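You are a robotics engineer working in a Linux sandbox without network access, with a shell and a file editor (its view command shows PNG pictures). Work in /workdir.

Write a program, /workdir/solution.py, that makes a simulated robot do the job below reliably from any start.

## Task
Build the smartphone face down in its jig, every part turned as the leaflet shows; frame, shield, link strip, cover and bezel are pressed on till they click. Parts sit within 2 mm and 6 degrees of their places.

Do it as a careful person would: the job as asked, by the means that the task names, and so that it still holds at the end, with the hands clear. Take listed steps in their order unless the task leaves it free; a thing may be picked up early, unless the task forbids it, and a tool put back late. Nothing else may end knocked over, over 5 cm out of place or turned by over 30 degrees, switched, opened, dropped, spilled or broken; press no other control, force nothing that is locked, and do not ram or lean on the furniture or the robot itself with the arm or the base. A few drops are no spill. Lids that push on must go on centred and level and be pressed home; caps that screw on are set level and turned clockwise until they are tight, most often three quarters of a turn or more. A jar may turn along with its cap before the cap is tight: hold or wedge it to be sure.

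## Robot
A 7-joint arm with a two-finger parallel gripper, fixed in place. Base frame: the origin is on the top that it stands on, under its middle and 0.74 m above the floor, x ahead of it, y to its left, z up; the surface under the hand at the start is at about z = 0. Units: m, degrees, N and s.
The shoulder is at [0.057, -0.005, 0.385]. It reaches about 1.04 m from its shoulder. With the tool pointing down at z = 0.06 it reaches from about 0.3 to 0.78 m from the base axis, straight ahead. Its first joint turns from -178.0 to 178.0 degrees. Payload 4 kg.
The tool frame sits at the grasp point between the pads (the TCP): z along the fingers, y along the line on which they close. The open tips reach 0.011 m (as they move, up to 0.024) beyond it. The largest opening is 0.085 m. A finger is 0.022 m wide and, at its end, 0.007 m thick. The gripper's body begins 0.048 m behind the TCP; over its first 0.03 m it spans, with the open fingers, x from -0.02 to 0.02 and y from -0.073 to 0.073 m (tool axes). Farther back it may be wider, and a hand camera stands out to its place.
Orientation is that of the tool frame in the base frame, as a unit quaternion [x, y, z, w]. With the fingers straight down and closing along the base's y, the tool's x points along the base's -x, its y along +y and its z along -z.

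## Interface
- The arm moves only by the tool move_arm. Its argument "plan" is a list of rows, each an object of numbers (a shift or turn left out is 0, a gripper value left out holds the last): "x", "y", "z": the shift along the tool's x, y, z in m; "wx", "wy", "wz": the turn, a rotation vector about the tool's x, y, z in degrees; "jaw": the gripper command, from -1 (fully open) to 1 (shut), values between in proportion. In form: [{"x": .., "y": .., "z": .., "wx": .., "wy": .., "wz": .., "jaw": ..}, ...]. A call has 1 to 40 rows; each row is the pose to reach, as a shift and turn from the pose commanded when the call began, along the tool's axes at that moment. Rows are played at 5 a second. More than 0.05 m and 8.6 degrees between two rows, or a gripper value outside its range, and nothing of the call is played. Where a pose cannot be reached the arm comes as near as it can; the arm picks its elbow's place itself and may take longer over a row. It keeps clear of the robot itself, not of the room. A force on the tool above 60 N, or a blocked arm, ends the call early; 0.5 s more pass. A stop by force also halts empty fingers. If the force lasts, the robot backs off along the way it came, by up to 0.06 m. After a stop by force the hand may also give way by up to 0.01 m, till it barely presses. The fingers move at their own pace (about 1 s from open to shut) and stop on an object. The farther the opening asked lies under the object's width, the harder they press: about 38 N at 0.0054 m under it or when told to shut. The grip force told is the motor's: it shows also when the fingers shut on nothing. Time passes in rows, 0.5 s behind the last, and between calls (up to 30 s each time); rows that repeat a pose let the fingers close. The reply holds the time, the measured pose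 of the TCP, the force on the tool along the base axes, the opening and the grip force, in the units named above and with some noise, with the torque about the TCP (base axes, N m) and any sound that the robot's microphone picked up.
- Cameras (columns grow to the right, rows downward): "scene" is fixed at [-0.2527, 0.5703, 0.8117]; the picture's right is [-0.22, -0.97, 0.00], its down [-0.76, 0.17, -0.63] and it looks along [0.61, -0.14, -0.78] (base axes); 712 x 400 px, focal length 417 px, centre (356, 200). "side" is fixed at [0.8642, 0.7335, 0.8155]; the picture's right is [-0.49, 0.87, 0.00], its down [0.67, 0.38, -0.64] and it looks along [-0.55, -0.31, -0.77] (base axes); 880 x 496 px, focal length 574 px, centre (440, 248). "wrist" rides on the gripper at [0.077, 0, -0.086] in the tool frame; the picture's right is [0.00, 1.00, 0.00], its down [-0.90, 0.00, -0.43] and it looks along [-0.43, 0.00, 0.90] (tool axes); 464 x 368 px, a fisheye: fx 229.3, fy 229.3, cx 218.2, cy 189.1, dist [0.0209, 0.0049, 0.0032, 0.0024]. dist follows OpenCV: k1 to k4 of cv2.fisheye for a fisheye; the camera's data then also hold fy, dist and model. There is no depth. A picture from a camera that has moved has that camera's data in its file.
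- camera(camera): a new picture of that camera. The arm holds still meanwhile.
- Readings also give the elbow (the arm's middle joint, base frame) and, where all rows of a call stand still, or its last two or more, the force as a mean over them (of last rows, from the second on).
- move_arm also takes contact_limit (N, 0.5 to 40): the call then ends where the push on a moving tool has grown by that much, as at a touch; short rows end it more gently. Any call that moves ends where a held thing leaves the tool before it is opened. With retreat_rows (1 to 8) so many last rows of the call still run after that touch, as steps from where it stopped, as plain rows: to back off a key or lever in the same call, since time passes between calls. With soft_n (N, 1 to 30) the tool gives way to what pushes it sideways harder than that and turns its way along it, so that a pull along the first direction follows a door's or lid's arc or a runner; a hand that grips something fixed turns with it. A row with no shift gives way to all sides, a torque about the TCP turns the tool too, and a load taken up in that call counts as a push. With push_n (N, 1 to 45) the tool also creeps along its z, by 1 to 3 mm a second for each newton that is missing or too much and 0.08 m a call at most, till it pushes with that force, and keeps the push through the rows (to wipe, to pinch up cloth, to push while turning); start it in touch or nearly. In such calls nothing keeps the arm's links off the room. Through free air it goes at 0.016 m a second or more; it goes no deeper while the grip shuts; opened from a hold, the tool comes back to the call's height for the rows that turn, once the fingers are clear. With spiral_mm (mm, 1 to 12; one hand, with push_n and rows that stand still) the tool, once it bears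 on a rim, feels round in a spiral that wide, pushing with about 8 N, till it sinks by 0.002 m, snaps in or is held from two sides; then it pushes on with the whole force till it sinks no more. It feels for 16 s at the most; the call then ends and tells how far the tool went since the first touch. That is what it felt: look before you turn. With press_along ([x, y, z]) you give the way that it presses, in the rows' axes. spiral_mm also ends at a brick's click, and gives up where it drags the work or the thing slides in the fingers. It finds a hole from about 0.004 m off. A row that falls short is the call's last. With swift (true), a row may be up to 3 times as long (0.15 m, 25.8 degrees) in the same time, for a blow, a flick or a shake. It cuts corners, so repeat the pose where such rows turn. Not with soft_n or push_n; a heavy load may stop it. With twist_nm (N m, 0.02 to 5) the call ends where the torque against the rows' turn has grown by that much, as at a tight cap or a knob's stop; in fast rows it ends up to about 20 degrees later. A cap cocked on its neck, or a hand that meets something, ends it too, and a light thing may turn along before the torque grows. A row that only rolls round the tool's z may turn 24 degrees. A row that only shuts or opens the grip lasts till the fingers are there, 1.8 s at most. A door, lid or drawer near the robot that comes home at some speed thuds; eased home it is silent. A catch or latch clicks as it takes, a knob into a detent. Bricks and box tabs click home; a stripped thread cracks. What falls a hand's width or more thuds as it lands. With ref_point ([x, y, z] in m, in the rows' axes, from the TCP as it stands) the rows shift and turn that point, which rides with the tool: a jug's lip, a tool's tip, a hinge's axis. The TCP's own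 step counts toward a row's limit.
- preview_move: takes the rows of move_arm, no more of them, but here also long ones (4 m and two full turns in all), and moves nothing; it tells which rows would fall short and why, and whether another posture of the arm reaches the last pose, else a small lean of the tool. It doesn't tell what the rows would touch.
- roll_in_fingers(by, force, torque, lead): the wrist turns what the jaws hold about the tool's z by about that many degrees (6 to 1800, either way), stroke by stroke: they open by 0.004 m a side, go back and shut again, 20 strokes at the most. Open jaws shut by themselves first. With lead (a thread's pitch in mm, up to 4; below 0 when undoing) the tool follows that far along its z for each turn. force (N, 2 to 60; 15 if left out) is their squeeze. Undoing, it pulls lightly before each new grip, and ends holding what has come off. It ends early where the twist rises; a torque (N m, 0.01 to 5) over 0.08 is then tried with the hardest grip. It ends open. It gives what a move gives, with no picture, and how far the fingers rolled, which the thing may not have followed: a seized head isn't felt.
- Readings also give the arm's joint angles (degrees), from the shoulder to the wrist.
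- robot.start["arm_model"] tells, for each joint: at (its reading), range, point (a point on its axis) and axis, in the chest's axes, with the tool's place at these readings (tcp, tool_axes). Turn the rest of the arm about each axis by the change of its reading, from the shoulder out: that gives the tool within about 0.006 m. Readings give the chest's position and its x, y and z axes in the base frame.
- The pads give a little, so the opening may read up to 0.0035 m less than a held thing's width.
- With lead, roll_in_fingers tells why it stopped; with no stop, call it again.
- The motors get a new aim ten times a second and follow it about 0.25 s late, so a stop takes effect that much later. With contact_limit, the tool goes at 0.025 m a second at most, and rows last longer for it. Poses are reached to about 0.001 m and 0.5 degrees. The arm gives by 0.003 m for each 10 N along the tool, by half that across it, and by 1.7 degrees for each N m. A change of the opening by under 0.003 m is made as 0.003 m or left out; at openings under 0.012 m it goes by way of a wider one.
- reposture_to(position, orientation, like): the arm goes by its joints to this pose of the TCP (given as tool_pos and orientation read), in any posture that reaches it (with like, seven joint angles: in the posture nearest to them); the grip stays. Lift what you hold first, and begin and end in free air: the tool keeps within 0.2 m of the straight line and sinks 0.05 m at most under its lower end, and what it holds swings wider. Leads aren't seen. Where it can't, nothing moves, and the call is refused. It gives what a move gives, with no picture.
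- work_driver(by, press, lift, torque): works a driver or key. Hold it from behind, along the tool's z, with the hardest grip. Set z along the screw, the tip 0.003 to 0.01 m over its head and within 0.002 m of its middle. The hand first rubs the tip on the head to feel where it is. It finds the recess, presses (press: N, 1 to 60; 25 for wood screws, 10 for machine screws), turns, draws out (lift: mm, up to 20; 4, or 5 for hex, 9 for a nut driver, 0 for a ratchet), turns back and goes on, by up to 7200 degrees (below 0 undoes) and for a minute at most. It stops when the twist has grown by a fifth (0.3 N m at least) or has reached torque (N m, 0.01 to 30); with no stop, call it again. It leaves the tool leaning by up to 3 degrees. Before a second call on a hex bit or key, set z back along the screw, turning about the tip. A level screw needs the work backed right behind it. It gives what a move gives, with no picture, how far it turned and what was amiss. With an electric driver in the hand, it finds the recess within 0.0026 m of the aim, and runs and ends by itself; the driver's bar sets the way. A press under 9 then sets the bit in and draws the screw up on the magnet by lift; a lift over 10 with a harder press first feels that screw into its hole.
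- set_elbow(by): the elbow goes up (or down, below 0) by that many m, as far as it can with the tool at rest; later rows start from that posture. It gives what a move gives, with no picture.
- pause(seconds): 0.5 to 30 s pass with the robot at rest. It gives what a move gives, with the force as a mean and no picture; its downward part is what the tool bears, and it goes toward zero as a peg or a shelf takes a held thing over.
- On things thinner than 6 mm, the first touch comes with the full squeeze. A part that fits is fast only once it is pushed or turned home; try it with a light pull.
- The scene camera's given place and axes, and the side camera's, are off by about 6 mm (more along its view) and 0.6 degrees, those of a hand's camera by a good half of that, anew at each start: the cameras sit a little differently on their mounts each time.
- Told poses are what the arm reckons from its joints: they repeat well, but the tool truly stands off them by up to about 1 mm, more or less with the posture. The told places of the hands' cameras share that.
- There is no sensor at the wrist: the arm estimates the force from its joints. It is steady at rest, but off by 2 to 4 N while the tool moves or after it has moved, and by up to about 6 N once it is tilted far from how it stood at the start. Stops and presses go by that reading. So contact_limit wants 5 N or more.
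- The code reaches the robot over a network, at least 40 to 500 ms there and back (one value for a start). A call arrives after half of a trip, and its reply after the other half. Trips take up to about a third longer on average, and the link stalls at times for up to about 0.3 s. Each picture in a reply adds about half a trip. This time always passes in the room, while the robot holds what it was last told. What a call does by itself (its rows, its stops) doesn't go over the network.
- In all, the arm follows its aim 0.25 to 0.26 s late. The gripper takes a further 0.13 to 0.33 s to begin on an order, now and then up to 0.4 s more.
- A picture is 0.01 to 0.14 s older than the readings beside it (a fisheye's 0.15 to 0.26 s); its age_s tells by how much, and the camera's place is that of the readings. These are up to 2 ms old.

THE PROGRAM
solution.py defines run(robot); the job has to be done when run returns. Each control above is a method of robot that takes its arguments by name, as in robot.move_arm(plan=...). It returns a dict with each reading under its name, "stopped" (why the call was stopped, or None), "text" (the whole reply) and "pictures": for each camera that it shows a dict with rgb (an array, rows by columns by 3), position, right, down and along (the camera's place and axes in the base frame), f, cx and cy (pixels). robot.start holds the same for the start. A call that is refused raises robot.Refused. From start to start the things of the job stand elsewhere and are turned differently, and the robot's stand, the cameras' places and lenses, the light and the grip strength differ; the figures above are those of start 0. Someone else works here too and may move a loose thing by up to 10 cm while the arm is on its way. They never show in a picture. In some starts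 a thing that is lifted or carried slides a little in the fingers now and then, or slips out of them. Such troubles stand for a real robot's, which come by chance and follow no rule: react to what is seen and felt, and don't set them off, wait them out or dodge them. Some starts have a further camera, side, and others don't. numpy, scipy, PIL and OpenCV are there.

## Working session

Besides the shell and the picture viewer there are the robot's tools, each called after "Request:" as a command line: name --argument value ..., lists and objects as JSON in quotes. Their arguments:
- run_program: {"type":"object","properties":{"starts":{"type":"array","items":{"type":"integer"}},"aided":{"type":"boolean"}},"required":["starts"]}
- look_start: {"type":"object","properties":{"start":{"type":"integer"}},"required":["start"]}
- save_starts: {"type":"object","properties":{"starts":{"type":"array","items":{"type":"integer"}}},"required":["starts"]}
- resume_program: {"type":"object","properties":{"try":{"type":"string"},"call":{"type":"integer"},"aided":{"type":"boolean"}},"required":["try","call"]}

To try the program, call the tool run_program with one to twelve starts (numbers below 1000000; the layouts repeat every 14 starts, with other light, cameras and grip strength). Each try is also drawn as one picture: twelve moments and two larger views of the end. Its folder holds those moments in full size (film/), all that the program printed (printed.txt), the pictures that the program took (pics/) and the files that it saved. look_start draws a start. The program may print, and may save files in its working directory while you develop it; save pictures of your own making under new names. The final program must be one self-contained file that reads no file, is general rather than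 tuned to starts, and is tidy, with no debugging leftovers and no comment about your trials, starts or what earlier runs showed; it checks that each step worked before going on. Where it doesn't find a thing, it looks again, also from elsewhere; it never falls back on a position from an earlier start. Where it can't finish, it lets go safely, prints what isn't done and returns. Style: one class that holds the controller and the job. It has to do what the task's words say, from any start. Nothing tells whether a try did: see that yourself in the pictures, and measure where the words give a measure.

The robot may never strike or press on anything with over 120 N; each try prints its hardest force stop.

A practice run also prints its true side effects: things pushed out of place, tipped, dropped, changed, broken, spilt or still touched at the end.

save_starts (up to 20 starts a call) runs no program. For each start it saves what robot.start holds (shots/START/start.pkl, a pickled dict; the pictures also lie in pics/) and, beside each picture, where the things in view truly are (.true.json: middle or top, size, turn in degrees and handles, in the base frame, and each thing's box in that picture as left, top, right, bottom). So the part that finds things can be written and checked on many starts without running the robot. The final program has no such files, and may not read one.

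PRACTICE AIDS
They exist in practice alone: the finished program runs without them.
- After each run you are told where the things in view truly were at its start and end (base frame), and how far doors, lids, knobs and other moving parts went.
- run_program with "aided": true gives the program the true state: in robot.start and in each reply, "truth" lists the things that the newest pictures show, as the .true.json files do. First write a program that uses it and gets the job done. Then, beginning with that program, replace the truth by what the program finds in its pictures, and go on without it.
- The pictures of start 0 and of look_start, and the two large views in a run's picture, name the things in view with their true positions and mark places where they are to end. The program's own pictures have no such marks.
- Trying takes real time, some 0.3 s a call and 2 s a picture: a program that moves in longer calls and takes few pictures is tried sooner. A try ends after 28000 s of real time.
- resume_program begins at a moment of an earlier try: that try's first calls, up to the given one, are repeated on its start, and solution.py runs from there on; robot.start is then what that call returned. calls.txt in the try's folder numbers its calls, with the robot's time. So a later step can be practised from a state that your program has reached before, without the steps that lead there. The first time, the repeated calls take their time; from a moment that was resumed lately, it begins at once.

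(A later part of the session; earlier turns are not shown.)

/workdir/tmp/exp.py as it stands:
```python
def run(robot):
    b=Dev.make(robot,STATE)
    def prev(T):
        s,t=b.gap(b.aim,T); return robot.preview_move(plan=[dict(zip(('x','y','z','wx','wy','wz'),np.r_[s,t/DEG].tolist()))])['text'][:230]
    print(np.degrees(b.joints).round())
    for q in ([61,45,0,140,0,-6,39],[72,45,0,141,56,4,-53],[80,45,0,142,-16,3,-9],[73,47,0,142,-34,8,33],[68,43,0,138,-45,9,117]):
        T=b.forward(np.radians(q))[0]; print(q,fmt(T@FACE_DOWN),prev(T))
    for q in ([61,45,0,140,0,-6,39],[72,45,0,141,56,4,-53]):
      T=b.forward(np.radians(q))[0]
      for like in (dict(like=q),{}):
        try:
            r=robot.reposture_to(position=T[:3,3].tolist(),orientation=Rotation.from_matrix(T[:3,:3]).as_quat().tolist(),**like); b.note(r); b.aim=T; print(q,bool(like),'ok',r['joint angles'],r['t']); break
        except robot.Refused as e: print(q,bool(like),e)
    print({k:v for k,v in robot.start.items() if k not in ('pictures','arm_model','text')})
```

Request:
run_program --starts '[18,22,25,15]'

```text
start 18: the program ran to its end; ended at 753 s after 553 calls; force stops 0; side effects: none; picture: runs/036_start18/film.png
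truly, at the start (base frame, m): display panel middle [0.765, -0.184, 0.009], turned -54.0 degrees; black loudspeaker middle [0.414, 0.046, 0.014], turned 135.0 degrees; blue charging board middle [0.375, 0.084, 0.013], turned 135.0 degrees; vibration motor middle [0.422, 0.125, 0.014], turned 135.0 degrees; green main board middle [0.366, 0.006, 0.014], turned 135.0 degrees; white earpiece middle [0.527, 0.021, 0.014], turned 135.0 degrees; gold camera middle [0.491, 0.056, 0.014], turned 135.0 degrees; silver camera middle [0.457, 0.09, 0.015], turned 135.0 degrees; flat phone battery middle [0.579, 0.072, 0.008], turned -175.0 degrees; phone frame middle [0.726, -0.366, 0.013], turned 101.0 degrees; copper shield middle [0.315, 0.057, 0.012], turned 135.0 degrees; orange link strip middle [0.35, 0.149, 0.012], turned 135.0 degrees; teal phone cover middle [0.809, -0.419, 0.009], turned 134.0 degrees; camera bezel middle [0.473, 0.007, 0.013], turned 135.0 degrees; smartphone leaflet middle [0.332, -0.275, 0.133], turned 143.0 degrees; phone jig middle [0.562, -0.131, 0.013], turned 135.0 degrees
truly, at the end (base frame, m): display panel middle [0.656, -0.037, 0.002], turned 43.0 degrees; black loudspeaker middle [0.403, 0.036, 0.014], turned 131.0 degrees; blue charging board middle [0.37, 0.076, 0.013], turned 133.0 degrees; vibration motor middle [0.415, 0.113, 0.014], turned 131.0 degrees; green main board middle [0.355, -0.001, 0.014], turned 131.0 degrees; white earpiece middle [0.52, 0.01, 0.007], turned 130.0 degrees; gold camera middle [0.487, 0.047, 0.011], turned 131.0 degrees; silver camera middle [0.449, 0.077, 0.015], turned 131.0 degrees; flat phone battery middle [0.564, 0.079, 0.002], turned 141.0 degrees; phone frame middle [0.726, -0.366,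 0.013], turned 101.0 degrees; copper shield middle [0.302, 0.051, 0.012], turned 131.0 degrees; orange link strip middle [0.344, 0.141, 0.012], turned 131.0 degrees; teal phone cover middle [0.809, -0.419, 0.009], turned 134.0 degrees; camera bezel middle [0.456, -0.012, 0.013], turned 131.0 degrees; blue parts tray middle [0.393, 0.04, 0.007], turned 131.0 degrees; phone jig middle [0.559, -0.135, 0.013], turned 134.0 degrees

start 22: the program ran to its end; ended at 917 s after 616 calls; force stops 0; side effects: none; picture: runs/036_start22/film.png
truly, at the start (base frame, m): display panel middle [0.681, 0.004, 0.011], turned -42.0 degrees; black loudspeaker middle [0.343, 0.188, 0.014], turned 135.0 degrees; blue charging board middle [0.305, 0.226, 0.013], turned 135.0 degrees; vibration motor middle [0.351, 0.267, 0.014], turned 135.0 degrees; green main board middle [0.296, 0.147, 0.014], turned 135.0 degrees; white earpiece middle [0.456, 0.162, 0.014], turned 135.0 degrees; gold camera middle [0.421, 0.197, 0.014], turned 135.0 degrees; silver camera middle [0.387, 0.231, 0.015], turned 135.0 degrees; flat phone battery middle [0.512, -0.136, 0.009], turned 44.0 degrees; phone frame middle [0.764, -0.132, 0.015], turned -40.0 degrees; copper shield middle [0.345, 0.113, 0.009], turned 38.0 degrees; orange link strip middle [0.279, 0.291, 0.012], turned 135.0 degrees; teal phone cover middle [0.762, -0.197, 0.009], turned 140.0 degrees; camera bezel middle [0.402, 0.148, 0.013], turned 135.0 degrees; phone jig middle [0.491, 0.011, 0.013], turned 135.0 degrees; blue parts tray middle [0.692, -0.138, 0.006], turned 140.0 degrees
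truly, at the end (base frame, m): display panel middle [0.575, 0.094, 0.002], turned 45.0 degrees; black loudspeaker middle [0.333, 0.178, 0.014], turned 132.0 degrees; blue charging board middle [0.293, 0.215, 0.013], turned 137.0 degrees; vibration motor middle [0.345, 0.257, 0.014], turned 132.0 degrees; green main board middle [0.284, 0.14, 0.014], turned 133.0 degrees; white earpiece middle [0.444, 0.148, 0.014], turned 132.0 degrees; gold camera middle [0.411, 0.185, 0.014], turned 132.0 degrees; silver camera middle [0.378, 0.22, 0.015], turned 132.0 degrees; flat phone battery middle [0.512, 0.208, 0.002], turned 136.0 degrees; phone frame middle [0.764, -0.132, 0.015], turned -40.0 degrees; copper shield middle [0.331, 0.104, 0.009], turned 36.0 degrees; orange link strip middle [0.274, 0.284, 0.012], turned 132.0 degrees; teal phone cover middle [0.762, -0.197, 0.009], turned 140.0 degrees; camera bezel middle [0.39, 0.136, 0.013], turned 132.0 degrees; blue parts tray middle [0.326, 0.185, 0.007], turned 132.0 degrees; phone jig middle [0.492, 0.011, 0.013], turned 135.0 degrees

start 25: the program ran to its end; ended at 748 s after 552 calls; force stops 0; side effects: none; picture: runs/036_start25/film.png
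truly, at the start (base frame, m): display panel middle [0.556, -0.193, 0.013], turned -11.0 degrees; black loudspeaker middle [0.336, 0.136, 0.014], turned 131.0 degrees; blue charging board middle [0.301, 0.177, 0.013], turned 131.0 degrees; vibration motor middle [0.35, 0.215, 0.014], turned 131.0 degrees; green main board middle [0.286, 0.1, 0.014], turned 131.0 degrees; white earpiece middle [0.447, 0.103, 0.014], turned 131.0 degrees; gold camera middle [0.414, 0.141, 0.014], turned 131.0 degrees; silver camera middle [0.383, 0.177, 0.015], turned 131.0 degrees; flat phone battery middle [0.596, -0.094, 0.013], turned 124.0 degrees; phone frame middle [0.723, -0.199, 0.015], turned -45.0 degrees; copper shield middle [0.392, 0.123, 0.009], turned 34.0 degrees; orange link strip middle [0.28, 0.244, 0.012], turned 131.0 degrees; teal phone cover middle [0.782, -0.229, 0.009], turned 148.0 degrees; camera bezel middle [0.4, 0.1, 0.013], turned 128.0 degrees; phone jig middle [0.491, -0.06, 0.013], turned 135.0 degrees; blue parts tray middle [0.704, -0.181, 0.006], turned 148.0 degrees
truly, at the end (base frame, m): display panel middle [0.585, 0.034, 0.002], turned 42.0 degrees; black loudspeaker middle [0.336, 0.136, 0.014], turned 131.0 degrees; blue charging board middle [0.298, 0.177, 0.013], turned 136.0 degrees; vibration motor middle [0.35, 0.215, 0.014], turned 131.0 degrees; green main board middle [0.286, 0.099, 0.014], turned 131.0 degrees; white earpiece middle [0.447, 0.103, 0.014], turned 131.0 degrees; gold camera middle [0.414, 0.14, 0.014], turned 131.0 degrees; silver camera middle [0.383, 0.177, 0.015], turned 131.0 degrees; flat phone battery middle [0.501, 0.147, 0.008], turned 134.0 degrees; phone frame middle [0.73, -0.21, 0.015], turned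 -46.0 degrees; copper shield middle [0.352, 0.198, 0.005], turned 11.0 degrees; orange link strip middle [0.28, 0.244, 0.012], turned 131.0 degrees; teal phone cover middle [0.788, -0.241, 0.009], turned 147.0 degrees; camera bezel middle [0.35, 0.171, 0.006], turned 105.0 degrees; blue parts tray middle [0.329, 0.144, 0.007], turned 131.0 degrees; phone jig middle [0.49, -0.065, 0.013], turned 133.0 degrees

start 15: the program ran to its end; ended at 719 s after 561 calls; force stops 0; side effects: none; picture: runs/036_start15/film.png
truly, at the start (base frame, m): display panel middle [0.569, 0.312, 0.013], turned 28.0 degrees; black loudspeaker middle [0.21, 0.325, 0.014], turned -180.0 degrees; blue charging board middle [0.156, 0.325, 0.013], turned -180.0 degrees; vibration motor middle [0.16, 0.387, 0.014], turned -180.0 degrees; green main board middle [0.205, 0.263, 0.014], turned -180.0 degrees; white earpiece middle [0.308, 0.387, 0.014], turned -180.0 degrees; gold camera middle [0.258, 0.387, 0.014], turned -180.0 degrees; silver camera middle [0.21, 0.387, 0.015], turned -180.0 degrees; flat phone battery middle [0.116, 0.445, 0.01], turned -111.0 degrees; phone frame middle [0.754, 0.4, 0.016], turned -25.0 degrees; copper shield middle [0.132, 0.263, 0.012], turned -180.0 degrees; orange link strip middle [0.092, 0.353, 0.012], turned -180.0 degrees; teal phone cover middle [0.779, 0.384, 0.009], turned -177.0 degrees; camera bezel middle [0.28, 0.339, 0.013], turned -180.0 degrees; blue parts tray middle [0.2, 0.325, 0.007], turned -180.0 degrees; phone jig middle [0.44, 0.305, 0.013], turned 180.0 degrees
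truly, at the end (base frame, m): display panel middle [0.444, 0.44, 0.002], turned 92.0 degrees; black loudspeaker middle [0.21, 0.325, 0.014], turned 180.0 degrees; blue charging board middle [0.156, 0.326, 0.013], turned -173.0 degrees; vibration motor middle [0.16, 0.387, 0.014], turned 180.0 degrees; green main board middle [0.205, 0.263, 0.014], turned 180.0 degrees; white earpiece middle [0.308, 0.387, 0.014], turned 180.0 degrees; gold camera middle [0.258, 0.387, 0.014], turned 180.0 degrees; silver camera middle [0.21, 0.387, 0.015], turned 180.0 degrees; flat phone battery middle [0.316, 0.459, 0.002], turned 179.0 degrees; phone frame middle [0.754, 0.4, 0.016], turned -25.0 degrees; copper shield middle [0.132, 0.263, 0.012], turned 180.0 degrees; orange link strip middle [0.092, 0.353, 0.012], turned 180.0 degrees; teal phone cover middle [0.779, 0.384, 0.009], turned -177.0 degrees; camera bezel middle [0.28, 0.339, 0.013], turned 180.0 degrees; blue parts tray middle [0.2, 0.325, 0.007], turned 180.0 degrees; phone jig middle [0.443, 0.301, 0.013], turned 178.0 degrees
```

```bash
cd /workdir; for s in 15 18 22 25; do grep TRIAL runs/036_start$s/log.txt | sed "s/^\[[^]]*\] TRIAL/$s/"; done | sed 's/charging board/cb/; s/ play 8//' | sort -k2,2 -k4,4g -k6,6g -k8,8g | cut -c1-130
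```

```text
15 battery lift 0.5 sq 2 p 0 z0 0.74 z1 0.84 dW 0.4 F 6.5 Fz 1.0 F1 6.6 F2 6.5 dW2 0.4 OK
22 battery lift 0.5 sq 2 p 0 z0 1.28 z1 3.18 dW 0.5 F 7.8 Fz 7.1 F1 7.2 F2 7.4 dW2 0.5 OK
18 battery lift 0.5 sq 2.8 p 0 z0 1.75 z1 3.35 dW 0.3 F 11.6 Fz 7.1 F1 11.7 F2 11.6 dW2 0.3 OK
25 battery lift 0.5 sq 2.8 p 0 z0 0.69 z1 0.79 dW 0.4 F 8.3 Fz 0.1 F1 7.6 F2 7.7 dW2 0.4 OK
15 battery lift 0.5 sq 3.5 p 0 z0 0.01 z1 1.31 dW 0.4 F 13.7 Fz -1.3 F1 13.5 F2 13.5 dW2 0.4 OK
18 battery lift 0.5 sq 3.5 p 0 z0 1.17 z1 3.07 dW 0.3 F 14.5 Fz 5.2 F1 14.4 F2 14.4 dW2 0.3 OK
22 battery lift 0.5 sq 3.5 p 0 z0 1.20 z1 2.70 dW 0.5 F 13.1 Fz 5.5 F1 12.7 F2 12.8 dW2 0.5 OK
25 battery lift 0.5 sq 3.5 p 0 z0 -0.03 z1 0.07 dW 0.4 F 9.6 Fz 0.2 F1 10.1 F2 9.7 dW2 0.4 OK
15 battery lift 0.5 sq 5 p 0 z0 0.42 z1 0.62 dW 0.4 F 21.1 Fz 1.3 F1 20.9 F2 20.4 dW2 0.4 OK
18 battery lift 0.5 sq 5 p 0 z0 2.11 z1 3.51 dW 0.3 F 19.2 Fz 5.8 F1 19.4 F2 19.8 dW2 0.3 OK
22 battery lift 0.5 sq 5 p 0 z0 1.46 z1 3.26 dW 0.5 F 18.5 Fz 6.2 F1 18.3 F2 19.1 dW2 0.5 OK
25 battery lift 0.5 sq 5 p 0 z0 0.01 z1 0.11 dW 0.4 F 14.7 Fz 0.4 F1 15.0 F2 15.4 dW2 0.4 OK
18 battery lift 1.5 sq 2 p 0 z0 1.27 z1 2.97 dW 0.3 F 8.4 Fz 2.0 F1 9.3 F2 8.5 dW2 0.3 OK
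22 battery lift 1.5 sq 2 p 0 z0 2.11 z1 3.61 dW 0.5 F 6.8 Fz 5.5 F1 6.1 F2 5.5 dW2 0.5 OK
18 battery lift 1.5 sq 2.8 p 0 z0 1.75 z1 3.15 dW 0.3 F 11.8 Fz 1.1 F1 11.8 F2 11.9 dW2 0.3 OK
22 battery lift 1.5 sq 2.8 p 0 z0 1.61 z1 3.11 dW 0.5 F 10.6 Fz 4.4 F1 11.1 F2 10.5 dW2 0.5 OK
25 battery lift 1.5 sq 2.8 p 0 z0 1.16 z1 1.26 dW 0.4 F 9.5 Fz -0.2 F1 9.6 F2 9.8 dW2 0.4 OK
15 battery lift 1.5 sq 3.5 p 0 z0 1.61 z1 3.01 dW 0.4 F 13.6 Fz 3.0 F1 13.9 F2 14.0 dW2 0.4 OK
22 battery lift 1.5 sq 3.5 p 0 z0 1.91 z1 3.61 dW 0.5 F 13.9 Fz 4.8 F1 13.0 F2 13.7 dW2 0.5 OK
15 battery lift 1.5 sq 5 p 0 z0 1.62 z1 1.72 dW 0.4 F 20.9 Fz -0.5 F1 21.0 F2 21.3 dW2 0.4 OK
18 battery lift 1.5 sq 5 p 0 z0 1.27 z1 3.17 dW 0.3 F 19.8 Fz 3.2 F1 20.0 F2 19.9 dW2 0.3 OK
25 battery lift 2 sq 2 p 0 z0 2.22 z1 2.22 dW 0.4 F 7.4 Fz 0.1 F1 6.7 F2 7.3 dW2 0.4 OK
15 battery lift 2 sq 3.5 p 0 z0 1.66 z1 2.36 dW 0.4 F 13.9 Fz -0.9 F1 14.4 F2 14.3 dW2 0.4 OK
22 battery lift 2 sq 3.5 p 0 z0 1.67 z1 3.47 dW 0.5 F 13.6 Fz 2.5 F1 13.7 F2 13.7 dW2 0.5 OK
25 battery lift 2 sq 3.5 p 0 z0 2.87 z1 4.87 dW -2.4 F 1.9 Fz 0.5 MISS
15 battery lift 2 sq 5 p 0 z0 1.63 z1 2.53 dW 0.4 F 20.1 Fz -0.8 F1 19.9 F2 20.2 dW2 0.4 OK
18 battery lift 2 sq 5 p 0 z0 2.01 z1 2.31 dW 0.3 F 21.1 Fz 1.6 F1 21.5 F2 21.2 dW2 0.3 OK
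22 battery lift 2 sq 5 p 0 z0 2.06 z1 3.66 dW 0.5 F 18.8 Fz 3.0 F1 18.3 F2 18.6 dW2 0.5 OK
25 battery lift 2 sq 5 p 0 z0 1.64 z1 3.14 dW 0.4 F 14.3 Fz 0.4 F1 14.5 F2 14.0 dW2 0.4 OK
18 battery lift 2.6 sq 2 p 0 z0 2.64 z1 3.14 dW 0.3 F 8.3 Fz 0.5 F1 8.0 F2 8.0 dW2 0.3 OK
25 battery lift 2.6 sq 2 p 0 z0 2.67 z1 4.77 dW -3.2 F 2.7 Fz 1.3 SLIP lift
15 battery lift 2.6 sq 2.8 p 0 z0 2.42 z1 2.62 dW 0.4 F 12.0 Fz 0.5 F1 12.0 F2 11.8 dW2 0.4 OK
18 battery lift 2.6 sq 2.8 p 0 z0 2.35 z1 3.15 dW 0.3 F 14.3 Fz 0.4 F1 13.8 F2 14.1 dW2 0.3 OK
22 battery lift 2.6 sq 3.5 p 0 z0 2.75 z1 4.05 dW 0.5 F 14.0 Fz 2.9 F1 13.6 F2 13.8 dW2 0.5 OK
15 battery lift 2.6 sq 5 p 0 z0 2.68 z1 2.78 dW 0.4 F 20.5 Fz -0.5 F1 20.2 F2 20.4 dW2 0.4 OK
18 battery lift 2.6 sq 5 p 0 z0 2.35 z1 3.75 dW 0.3 F 19.2 Fz 0.7 F1 20.1 F2 19.6 dW2 0.3 OK
22 battery lift 2.6 sq 5 p 0 z0 2.07 z1 3.57 dW 0.5 F 16.1 Fz 2.8 F1 16.7 F2 16.6 dW2 0.5 OK
25 battery lift 2.6 sq 5 p 0 z0 2.74 z1 5.44 dW -4.8 F 0.0 Fz 1.6 MISS
15 cb lift -0.3 sq 2 p 0 z0 -0.03 z1 -0.03 dW 0.4 F 9.6 Fz -1.8 F1 8.8 F2 8.3 dW2 0.4 OK
18 cb lift -0.3 sq 2 p 0 z0 -0.53 z1 -0.03 dW 0.8 F 9.2 Fz -1.1 F1 9.1 F2 9.6 dW2 0.8 OK
22 cb lift -0.3 sq 2 p 0 z0 -0.53 z1 -0.53 dW 0.3 F 8.1 Fz 1.5 F1 8.3 F2 8.5 dW2 0.3 OK
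25 cb lift -0.3 sq 2 p 0 z0 -0.43 z1 -0.33 dW 0.3 F 7.7 Fz -0.9 F1 8.0 F2 7.2 dW2 0.3 OK
15 cb lift -0.3 sq 2.8 p 0 z0 0.17 z1 0.17 dW 0.7 F 12.3 Fz 0.9 F1 12.4 F2 11.8 dW2 0.4 OK
18 cb lift -0.3 sq 2.8 p 0 z0 -0.53 z1 -0.33 dW 0.3 F 15.4 Fz -1.9 F1 15.5 F2 15.6 dW2 0.3 OK
22 cb lift -0.3 sq 2.8 p 0 z0 -0.03 z1 0.07 dW 0.7 F 10.5 Fz 1.6 F1 11.7 F2 11.2 dW2 0.7 OK
18 cb lift -0.3 sq 3.5 p 0 z0 -0.53 z1 0.47 dW 0.3 F 15.9 Fz -0.9 F1 15.8 F2 16.3 dW2 0.3 OK
22 cb lift -0.3 sq 3.5 p 0 z0 -0.13 z1 0.07 dW 0.3 F 14.5 Fz 1.2 F1 14.4 F2 14.2 dW2 0.3 OK
25 cb lift -0.3 sq 3.5 p 0 z0 -0.03 z1 -0.03 dW 0.3 F 13.5 Fz -0.6 F1 13.4 F2 12.8 dW2 0.3 OK
18 cb lift -0.3 sq 5 p 0 z0 -0.33 z1 -0.03 dW 0.8 F 22.9 Fz -1.8 F1 23.4 F2 22.9 dW2 0.8 OK
15 cb lift 0.4 sq 2 p 0 z0 0.47 z1 0.47 dW 0.7 F 8.9 Fz -1.3 F1 8.5 F2 9.0 dW2 0.4 OK
18 cb lift 0.4 sq 2 p 0 z0 0.47 z1 0.47 dW 0.8 F 9.5 Fz -0.9 F1 9.9 F2 9.3 dW2 0.8 OK
22 cb lift 0.4 sq 2 p 0 z0 0.87 z1 0.87 dW 0.7 F 9.0 Fz 0.6 F1 8.0 F2 8.7 dW2 0.7 OK
25 cb lift 0.4 sq 2 p 0 z0 0.47 z1 0.47 dW 0.8 F 7.4 Fz -0.5 F1 7.3 F2 7.2 dW2 0.8 OK
18 cb lift 0.4 sq 2.8 p 0 z0 0.27 z1 0.27 dW 0.3 F 16.0 Fz -2.2 F1 15.8 F2 15.7 dW2 0.3 OK
22 cb lift 0.4 sq 2.8 p 0 z0 0.57 z1 0.57 dW 0.3 F 13.9 Fz 0.8 F1 13.7 F2 14.2 dW2 0.3 OK
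25 cb lift 0.4 sq 2.8 p 0 z0 -0.33 z1 -0.33 dW 0.8 F 11.0 Fz -0.6 F1 11.6 F2 11.2 dW2 0.8 OK
15 cb lift 0.4 sq 3.5 p 0 z0 0.57 z1 0.67 dW 0.7 F 16.6 Fz -2.6 F1 16.4 F2 16.1 dW2 0.7 OK
25 cb lift 0.4 sq 3.5 p 0 z0 0.17 z1 0.17 dW 0.8 F 13.1 Fz -1.6 F1 12.8 F2 13.2 dW2 0.8 OK
15 cb lift 0.4 sq 5 p 0 z0 0.57 z1 0.57 dW 0.7 F 22.1 Fz -1.9 F1 22.0 F2 22.3 dW2 0.7 OK
22 cb lift 0.4 sq 5 p 0 z0 0.77 z1 0.77 dW 0.3 F 20.7 Fz 1.2 F1 20.8 F2 20.2 dW2 0.3 OK
25 cb lift 0.4 sq 5 p 0 z0 0.17 z1 0.17 dW 0.8 F 17.2 Fz -0.1 F1 17.2 F2 17.0 dW2 0.8 OK
15 cb lift 1.1 sq 2 p 0 z0 0.77 z1 0.87 dW 0.7 F 10.1 Fz -1.2 F1 9.8 F2 9.9 dW2 0.7 OK
25 cb lift 1.1 sq 2 p 0 z0 0.77 z1 0.87 dW 0.3 F 7.8 Fz -1.5 F1 8.6 F2 7.7 dW2 0.3 OK
15 cb lift 1.1 sq 2.8 p 0 z0 1.37 z1 1.37 dW 0.7 F 12.8 Fz -0.9 F1 13.4 F2 12.5 dW2 0.7 OK
15 cb lift 1.1 sq 3.5 p 0 z0 1.47 z1 1.57 dW 0.7 F 16.1 Fz -2.9 F1 15.9 F2 16.5 dW2 0.7 OK
22 cb lift 1.1 sq 3.5 p 0 z0 1.37 z1 1.47 dW 0.7 F 14.1 Fz 1.1 F1 13.5 F2 14.0 dW2 0.7 OK
18 cb lift 1.1 sq 5 p 0 z0 0.87 z1 0.87 dW 0.3 F 23.1 Fz -1.6 F1 23.2 F2 22.9 dW2 0.3 OK
22 cb lift 1.1 sq 5 p 0 z0 0.67 z1 0.77 dW 0.3 F 20.0 Fz 0.5 F1 19.5 F2 20.6 dW2 0.3 OK
25 cb lift 1.1 sq 5 p 0 z0 1.57 z1 1.57 dW 0.3 F 17.6 Fz -2.3 F1 17.2 F2 17.3 dW2 0.3 OK
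15 cb lift 1.7 sq 2 p 0 z0 1.77 z1 1.77 dW 0.4 F 9.0 Fz -1.3 F1 8.4 F2 8.9 dW2 0.4 OK
18 cb lift 1.7 sq 2 p 0 z0 1.57 z1 1.57 dW 0.8 F 9.1 Fz -1.9 F1 9.4 F2 9.5 dW2 0.8 OK
18 cb lift 1.7 sq 2.8 p 0 z0 1.97 z1 2.07 dW 0.8 F 16.0 Fz -0.5 F1 15.0 F2 15.7 dW2 0.8 OK
25 cb lift 1.7 sq 2.8 p 0 z0 2.17 z1 2.07 dW 0.3 F 11.3 Fz -1.0 F1 11.0 F2 11.4 dW2 0.3 OK
15 cb lift 1.7 sq 3.5 p 0 z0 2.37 z1 1.97 dW 0.4 F 16.3 Fz -1.6 F1 16.4 F2 16.0 dW2 0.4 OK
18 cb lift 1.7 sq 3.5 p 0 z0 1.87 z1 1.87 dW 0.3 F 15.8 Fz -1.0 F1 16.3 F2 16.3 dW2 0.3 OK
22 cb lift 1.7 sq 3.5 p 0 z0 1.77 z1 1.77 dW 0.3 F 13.9 Fz 1.2 F1 14.1 F2 13.9 dW2 0.3 OK
22 cb lift 1.7 sq 5 p 0 z0 2.17 z1 2.47 dW 0.3 F 20.2 Fz 1.1 F1 19.8 F2 20.5 dW2 0.3 OK
25 cb lift 1.7 sq 5 p 0 z0 1.37 z1 1.37 dW 0.8 F 17.3 Fz -0.5 F1 16.6 F2 17.2 dW2 0.8 OK
15 display lift -3.5 sq 1.3 p 0 z0 -1.89 z1 0.51 dW -0.1 F 3.0 Fz 4.1 SLIP lift
18 display lift -3.5 sq 1.3 p 0 z0 -1.88 z1 0.12 dW 0.0 F 4.0 Fz 7.2 SLIP lift
22 display lift -3.5 sq 1.3 p 0 z0 7.01 z1 11.61 dW 4.1 F 12.5 Fz 32.0 SLIP lift
25 display lift -3.5 sq 1.3 p 0 z0 -1.69 z1 0.21 dW 0.1 F 4.9 Fz 5.9 SLIP lift
15 display lift -3.5 sq 1.3 p 10 z0 -1.81 z1 0.59 dW -0.1 F 5.9 Fz 4.6 F1 4.7 F2 4.2 dW2 -0.1 OK
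22 display lift -3.5 sq 1.3 p 10 z0 7.79 z1 11.79 dW 3.4 F 11.9 Fz 30.1 SLIP lift
15 display lift -3.5 sq 2 p 0 z0 -1.59 z1 0.51 dW -0.1 F 5.8 Fz 5.0 SLIP lift
22 display lift -3.5 sq 2 p 0 z0 6.13 z1 12.03 dW 2.3 F 13.3 Fz 33.0 SLIP lift
25 display lift -3.5 sq 2 p 0 z0 -1.89 z1 0.41 dW 0.1 F 5.2 Fz 5.0 SLIP lift
22 display lift -3.5 sq 2 p 10 z0 7.90 z1 12.00 dW 2.3 F 11.9 Fz 30.9 SLIP lift
25 display lift -3.5 sq 2 p 10 z0 -1.71 z1 0.29 dW 0.1 F 4.4 Fz 6.1 F1 2.9 F2 3.1 dW2 0.1 OK
18 display lift -3.5 sq 3 p 0 z0 4.66 z1 4.66 dW -3.2 F 0.1 Fz -1.6 MISS
15 display lift -3.5 sq 3 p 10 z0 -1.71 z1 0.49 dW -0.1 F 11.4 Fz 5.7 F1 8.9 F2 9.4 dW2 -0.1 OK
18 display lift -3.5 sq 3 p 10 z0 4.03 z1 4.03 dW -3.2 F 0.1 Fz -0.6 MISS
15 display lift -3.5 sq 5 p 0 z0 -1.78 z1 0.52 dW -0.1 F 19.5 Fz 4.5 SLIP lift
25 display lift -3.5 sq 5 p 0 z0 -1.89 z1 0.51 dW 0.1 F 15.0 Fz 5.6 SLIP lift
15 display lift -3.5 sq 5 p 10 z0 -1.92 z1 0.38 dW -0.1 F 23.0 Fz 6.6 F1 21.2 F2 21.4 dW2 -0.1 OK
18 display lift -3.5 sq 5 p 10 z0 -1.99 z1 0.31 dW 0.0 F 20.4 Fz 4.5 F1 19.9 F2 18.8 dW2 0.0 OK
22 display lift -3.5 sq 5 p 10 z0 -2.00 z1 0.20 dW 0.1 F 15.3 Fz 6.3 SLIP shake
18 display lift -1.5 sq 1.3 p 0 z0 -1.25 z1 0.25 dW 0.0 F 3.9 Fz 1.9 SLIP lift
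22 display lift -1.5 sq 1.3 p 0 z0 8.92 z1 12.22 dW 2.3 F 11.5 Fz 25.4 SLIP lift
25 display lift -1.5 sq 1.3 p 0 z0 -1.80 z1 0.60 dW 0.1 F 2.9 Fz 1.2 SLIP lift
18 display lift -1.5 sq 1.3 p 10 z0 -1.28 z1 0.12 dW 0.0 F 2.7 Fz 0.5 F1 2.1 F2 1.8 dW2 0.0 OK
22 display lift -1.5 sq 1.3 p 10 z0 8.80 z1 11.90 dW 3.4 F 12.1 Fz 28.0 SLIP lift
22 display lift -1.5 sq 2 p 0 z0 8.33 z1 12.23 dW 2.3 F 11.6 Fz 28.0 SLIP lift
25 display lift -1.5 sq 2 p 0 z0 -0.99 z1 0.61 dW 0.1 F 4.5 Fz 2.0 SLIP lift
18 display lift -1.5 sq 2 p 10 z0 -1.38 z1 0.12 dW 0.0 F 9.0 Fz 1.3 F1 7.0 F2 7.9 dW2 0.0 OK
25 display lift -1.5 sq 2 p 10 z0 -1.53 z1 0.27 dW 0.1 F 5.2 Fz 0.9 F1 3.9 F2 3.7 dW2 0.1 OK
15 display lift -1.5 sq 3 p 0 z0 -1.39 z1 0.71 dW -0.1 F 9.0 Fz 1.3 SLIP lift
18 display lift -1.5 sq 3 p 0 z0 6.05 z1 6.05 dW -2.4 F 0.0 Fz -0.4 MISS
22 display lift -1.5 sq 3 p 0 z0 8.53 z1 12.33 dW 1.2 F 11.9 Fz 27.2 SLIP lift
25 display lift -1.5 sq 3 p 0 z0 -1.90 z1 0.20 dW 0.1 F 7.9 Fz 2.2 SLIP lift
15 display lift -1.5 sq 3 p 10 z0 -1.71 z1 0.49 dW -0.1 F 10.4 Fz -0.1 F1 9.3 F2 9.0 dW2 -0.1 OK
22 display lift -1.5 sq 3 p 10 z0 -1.20 z1 0.30 dW 0.1 F 10.6 Fz 2.2 F1 9.2 F2 9.6 dW2 0.1 OK
25 display lift -1.5 sq 3 p 10 z0 -1.63 z1 0.47 dW 0.1 F 7.5 Fz 0.7 F1 6.5 F2 6.7 dW2 0.1 OK
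15 display lift -1.5 sq 5 p 0 z0 -1.49 z1 0.71 dW -0.1 F 20.4 Fz 0.3 SLIP lift
18 display lift -1.5 sq 5 p 0 z0 -1.36 z1 1.24 dW -0.3 F 20.4 Fz 2.3 SLIP lift
22 display lift -1.5 sq 5 p 0 z0 8.83 z1 12.73 dW -1.0 F 12.8 Fz 28.5 SLIP lift
15 display lift -1.5 sq 5 p 10 z0 -1.32 z1 0.48 dW -0.1 F 20.8 Fz 0.6 F1 20.0 F2 19.6 dW2 -0.1 OK
18 display lift -1.5 sq 5 p 10 z0 4.60 z1 4.60 dW -4.4 F 0.0 Fz -0.0 MISS
25 display lift -1.5 sq 5 p 10 z0 -1.62 z1 0.48 dW 0.1 F 14.7 Fz 0.8 F1 13.6 F2 14.2 dW2 0.1 OK
15 display lift 0 sq 1.3 p 0 z0 -0.49 z1 0.41 dW -0.1 F 2.1 Fz 1.1 SLIP lift
18 display lift 0 sq 1.3 p 0 z0 0.12 z1 0.32 dW 0.0 F 3.8 Fz -0.1 SLIP lift
22 display lift 0 sq 1.3 p 0 z0 5.63 z1 0.53 dW 0.5 F 5.2 Fz 20.6 SLIP lift
25 display lift 0 sq 1.3 p 0 z0 0.00 z1 0.50 dW 0.1 F 11.5 Fz -0.3 SLIP lift
15 display lift 0 sq 1.3 p 10 z0 -0.21 z1 0.49 dW -0.1 F 4.4 Fz 0.2 SLIP shake
18 display lift 0 sq 1.3 p 10 z0 0.51 z1 0.71 dW 0.0 F 3.6 Fz -0.6 F1 2.5 F2 2.5 dW2 0.0 OK
15 display lift 0 sq 2 p 0 z0 0.31 z1 0.41 dW -0.1 F 6.3 Fz 0.5 SLIP lift
22 display lift 0 sq 2 p 0 z0 0.22 z1 0.52 dW 0.1 F 8.2 Fz 2.6 SLIP lift
25 display lift 0 sq 2 p 0 z0 -0.08 z1 0.72 dW 0.1 F 4.8 Fz -0.1 SLIP lift
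15 display lift 0 sq 2 p 10 z0 0.29 z1 0.59 dW -0.1 F 6.6 Fz 1.1 F1 5.0 F2 4.9 dW2 -0.1 OK
18 display lift 0 sq 2 p 10 z0 0.73 z1 2.13 dW -1.2 F 0.6 Fz -0.6 MISS
15 display lift 0 sq 3 p 0 z0 1.71 z1 2.41 dW -0.8 F 4.8 Fz 0.0 SLIP lift
18 display lift 0 sq 3 p 0 z0 0.13 z1 0.43 dW 0.0 F 12.1 Fz -0.4 SLIP lift
22 display lift 0 sq 3 p 0 z0 -0.38 z1 0.92 dW -0.2 F 7.6 Fz 1.9 SLIP lift
25 display lift 0 sq 3 p 0 z0 2.10 z1 2.40 dW -1.2 F 2.6 Fz -1.1 SLIP lift
15 display lift 0 sq 3 p 10 z0 0.18 z1 0.58 dW -0.1 F 11.3 Fz -0.5 F1 9.4 F2 10.2 dW2 -0.1 OK
18 display lift 0 sq 3 p 10 z0 0.12 z1 0.42 dW 0.0 F 12.7 Fz -0.6 F1 10.7 F2 11.0 dW2 0.0 OK
25 display lift 0 sq 3 p 10 z0 -0.52 z1 0.58 dW 0.1 F 7.3 Fz 0.4 F1 5.9 F2 5.6 dW2 0.1 OK
18 display lift 0 sq 5 p 0 z0 1.33 z1 2.93 dW -1.5 F 12.5 Fz 1.2 SLIP lift
25 display lift 0 sq 5 p 0 z0 0.01 z1 0.71 dW 0.1 F 13.9 Fz 0.5 SLIP lift
22 display lift 0 sq 5 p 10 z0 6.49 z1 12.29 dW 1.2 F 15.9 Fz 39.7 SLIP lift
25 display lift 0 sq 5 p 10 z0 -0.12 z1 1.08 dW 0.1 F 13.0 Fz 0.7 F1 13.2 F2 13.2 dW2 0.1 OK
```

```bash
cd /workdir; ls; wc -l src/*; cat mk.py; cat dev.py
```

```text
ba.py
body.py
cal0.npy
cal0.py
cal1.npy
cal1.py
dev.py
e_g.py
e_g1.py
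e_g2.py
e_g3.py
e_id.py
e_job.py
e_r.py
e_survey.py
e_x1.py
e_x2.py
e_x3.py
e_x4.py
e_x5.py
ed.py
gs.py
lg.sh
lib0.py
lib1.py
ls.sh
lt.sh
meas.py
mk.py
mkvar.py
off.py
off2.py
p1.py
p35.py
p36.py
p37.py
p38.py
p39.py
pics
runs
sh.py
shots
solution.py
src
start0
t1.py
t10.py
t2.py
t3.py
t4.py
t5.py
t6.py
t7.py
t8.py
t9.py
tmp
truth.py
viz.py
  109 src/00_head.py
   41 src/10_init.py
  345 src/20_vision.py
  227 src/30_arm.py
  414 src/40_find.py
  186 src/50_plan.py
  375 src/60_job.py
    4 src/90_run.py
 1701 total
"""mk.py [exp.py [checkpoint.pkl]] : builds solution.py"""
import sys,glob,base64,zlib
s=''.join(open(f).read() for f in sorted(glob.glob('src/*.py')))
if len(sys.argv)>1:
    state=repr(base64.b64encode(zlib.compress(open(sys.argv[2],'rb').read())).decode()) if len(sys.argv)>2 else 'None'
    s+=open('dev.py').read()+f'\nSTATE={state}\n'+open(sys.argv[1]).read()
else:
    s=''.join(l for l in s.splitlines(True) if not l.strip().startswith('self.log('))
open('solution.py','w').write(s)
compile(s,'solution.py','exec')

import pickle, time, base64, zlib, traceback
def fmt(T): return f"{np.round(T[:3,3]*1e3,2).tolist()} {Rotation.from_matrix(T[:3,:3]).as_euler('ZYX',degrees=True).round(1).tolist()}"
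BUDGET = 1900
class Dev(PhoneBuilder):
    calls = 0
    npic = 0
    def log(self, *a):
        with open('log.txt', 'a') as f: print(f"[{self.calls} t{self.reply['t']}]", *a, *([f'cpu {time.process_time():.0f}'] if a[0] == '=====' else []), file=f)
    def command(self, control, **k):
        if self.calls > BUDGET: raise SystemError('budget')
        try: super().command(control, **k)
        except Trouble as e:
            if not isinstance(e, OutOfReach): self.calls += 1; self.log('  SLIP', control, self.reply['stopped'], fmt(self.tool @ FACE_DOWN), self.width, self.reply['gripper_force']); raise
            self.log('  refused', e, k.get('position'), np.round(k.get('like', 0))); raise
        self.calls += 1
        r = self.reply
        extra = [l for l in r['text'].split('\n') if l.split(':')[0] not in KNOWN]
        with open('trace.txt', 'a') as f:
            print(self.calls, r['t'], control, len(k.get('plan', ())), {a: b for a, b in k.items() if a not in ('plan', 'position', 'orientation', 'like')}, fmt(self.tool @ FACE_DOWN), 'w', r['width'], r['gripper_force'], 'F', self.force.tolist(), 'q', r['joint angles'], r['stopped'], extra, file=f)
        if r['stopped'] or extra: self.log('  !', control, r['stopped'], extra)
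    def view_of(self, picture, hand=None):
        v = super().view_of(picture, hand); self.calls += 1; self.npic += 1
        v['id'] = self.calls
        pickle.dump(dict(picture=picture, tool=self.tool, width=self.width, hand=hand is not None, mount=self.mount, poses=dict(self.poses), held=self.held, grip=self.grip, fitted=set(self.fitted), att=self.att(), seats=dict(self.seats)), open(f'v{self.calls:04d}.pkl', 'wb'))
        return v
    def fit(self, name, pose, views, spread, *a, **k):
        T, s = super().fit(name, pose, views, spread, *a, **k)
        if 0: self.log('  fit', name, [v['id'] for v in views], spread, fmt(T), round(s, 2), ('mount ' + fmt(self.mount)) if k.get('calibrate') else '')
        return T, s
    def reaches(self, tool):
        r = super().reaches(tool)
        if next(self.postures(tool), None) is not None and np.linalg.norm(tool[:2, 3]) <= .42: self.calls += 1
        return r
    def install(self, name):
        self.command('pause', seconds=.5); self.checkpoint(name)
        return super().install(name)
    def prepare(self):
        self.quiet = 1; super().prepare(); self.quiet = 0
    def let_go(self):
        import sys
        self.log('TROUBLE', sys.exc_info()[1]); super().let_go()
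    def att(self): return {n: k for n in self.models for k, a in enumerate(self.attitudes[n]) if a is self.models[n] and k}
    def checkpoint(self, tag):
        st = {k: v for k, v in self.__dict__.items() if k not in ('robot', 'models', 'reply', 'attitudes') and not callable(v)}
        st['atts'] = self.att()
        pickle.dump(st, open(f'ck_{self.calls:04d}_{tag}.pkl'.replace(' ', '_'), 'wb'))
    @classmethod
    def make(cls, robot, state):
        if state is None: return cls(robot)
        self = cls.__new__(cls); self.robot = robot
        self.attitudes = {name: self.build_attitudes(name) for name in MODELS}; self.models = {name: a[0] for name, a in self.attitudes.items()}; self.astray = set(); self.shoved = []
        self.__dict__.update(pickle.loads(zlib.decompress(base64.b64decode(state))))
        for n, k in getattr(self, 'atts', {}).items(): self.models[n] = self.attitudes[n][k]
        if 'tool_pos' in robot.start: self.note(robot.start)
        if not hasattr(self, 'aim'): self.aim = self.tool
        return self
KNOWN = {'stops so far','t','tool_pos','orientation','force','mean force','moment','width','gripper_force','joint angles','elbow',"joints allow a turn about the tool's z of",'chest position','chest axes'}
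def tr(b,*keys):
    r=b.robot.camera(camera='wrist'); b.calls+=1
    T=r.get('truth') or []
    if isinstance(T,dict): T=T.get('things',T)
    for t in T:
        if any(k in t['name'] for k in keys): b.log('   TRUE',{k:v for k,v in t.items() if k not in('box','size')})
```

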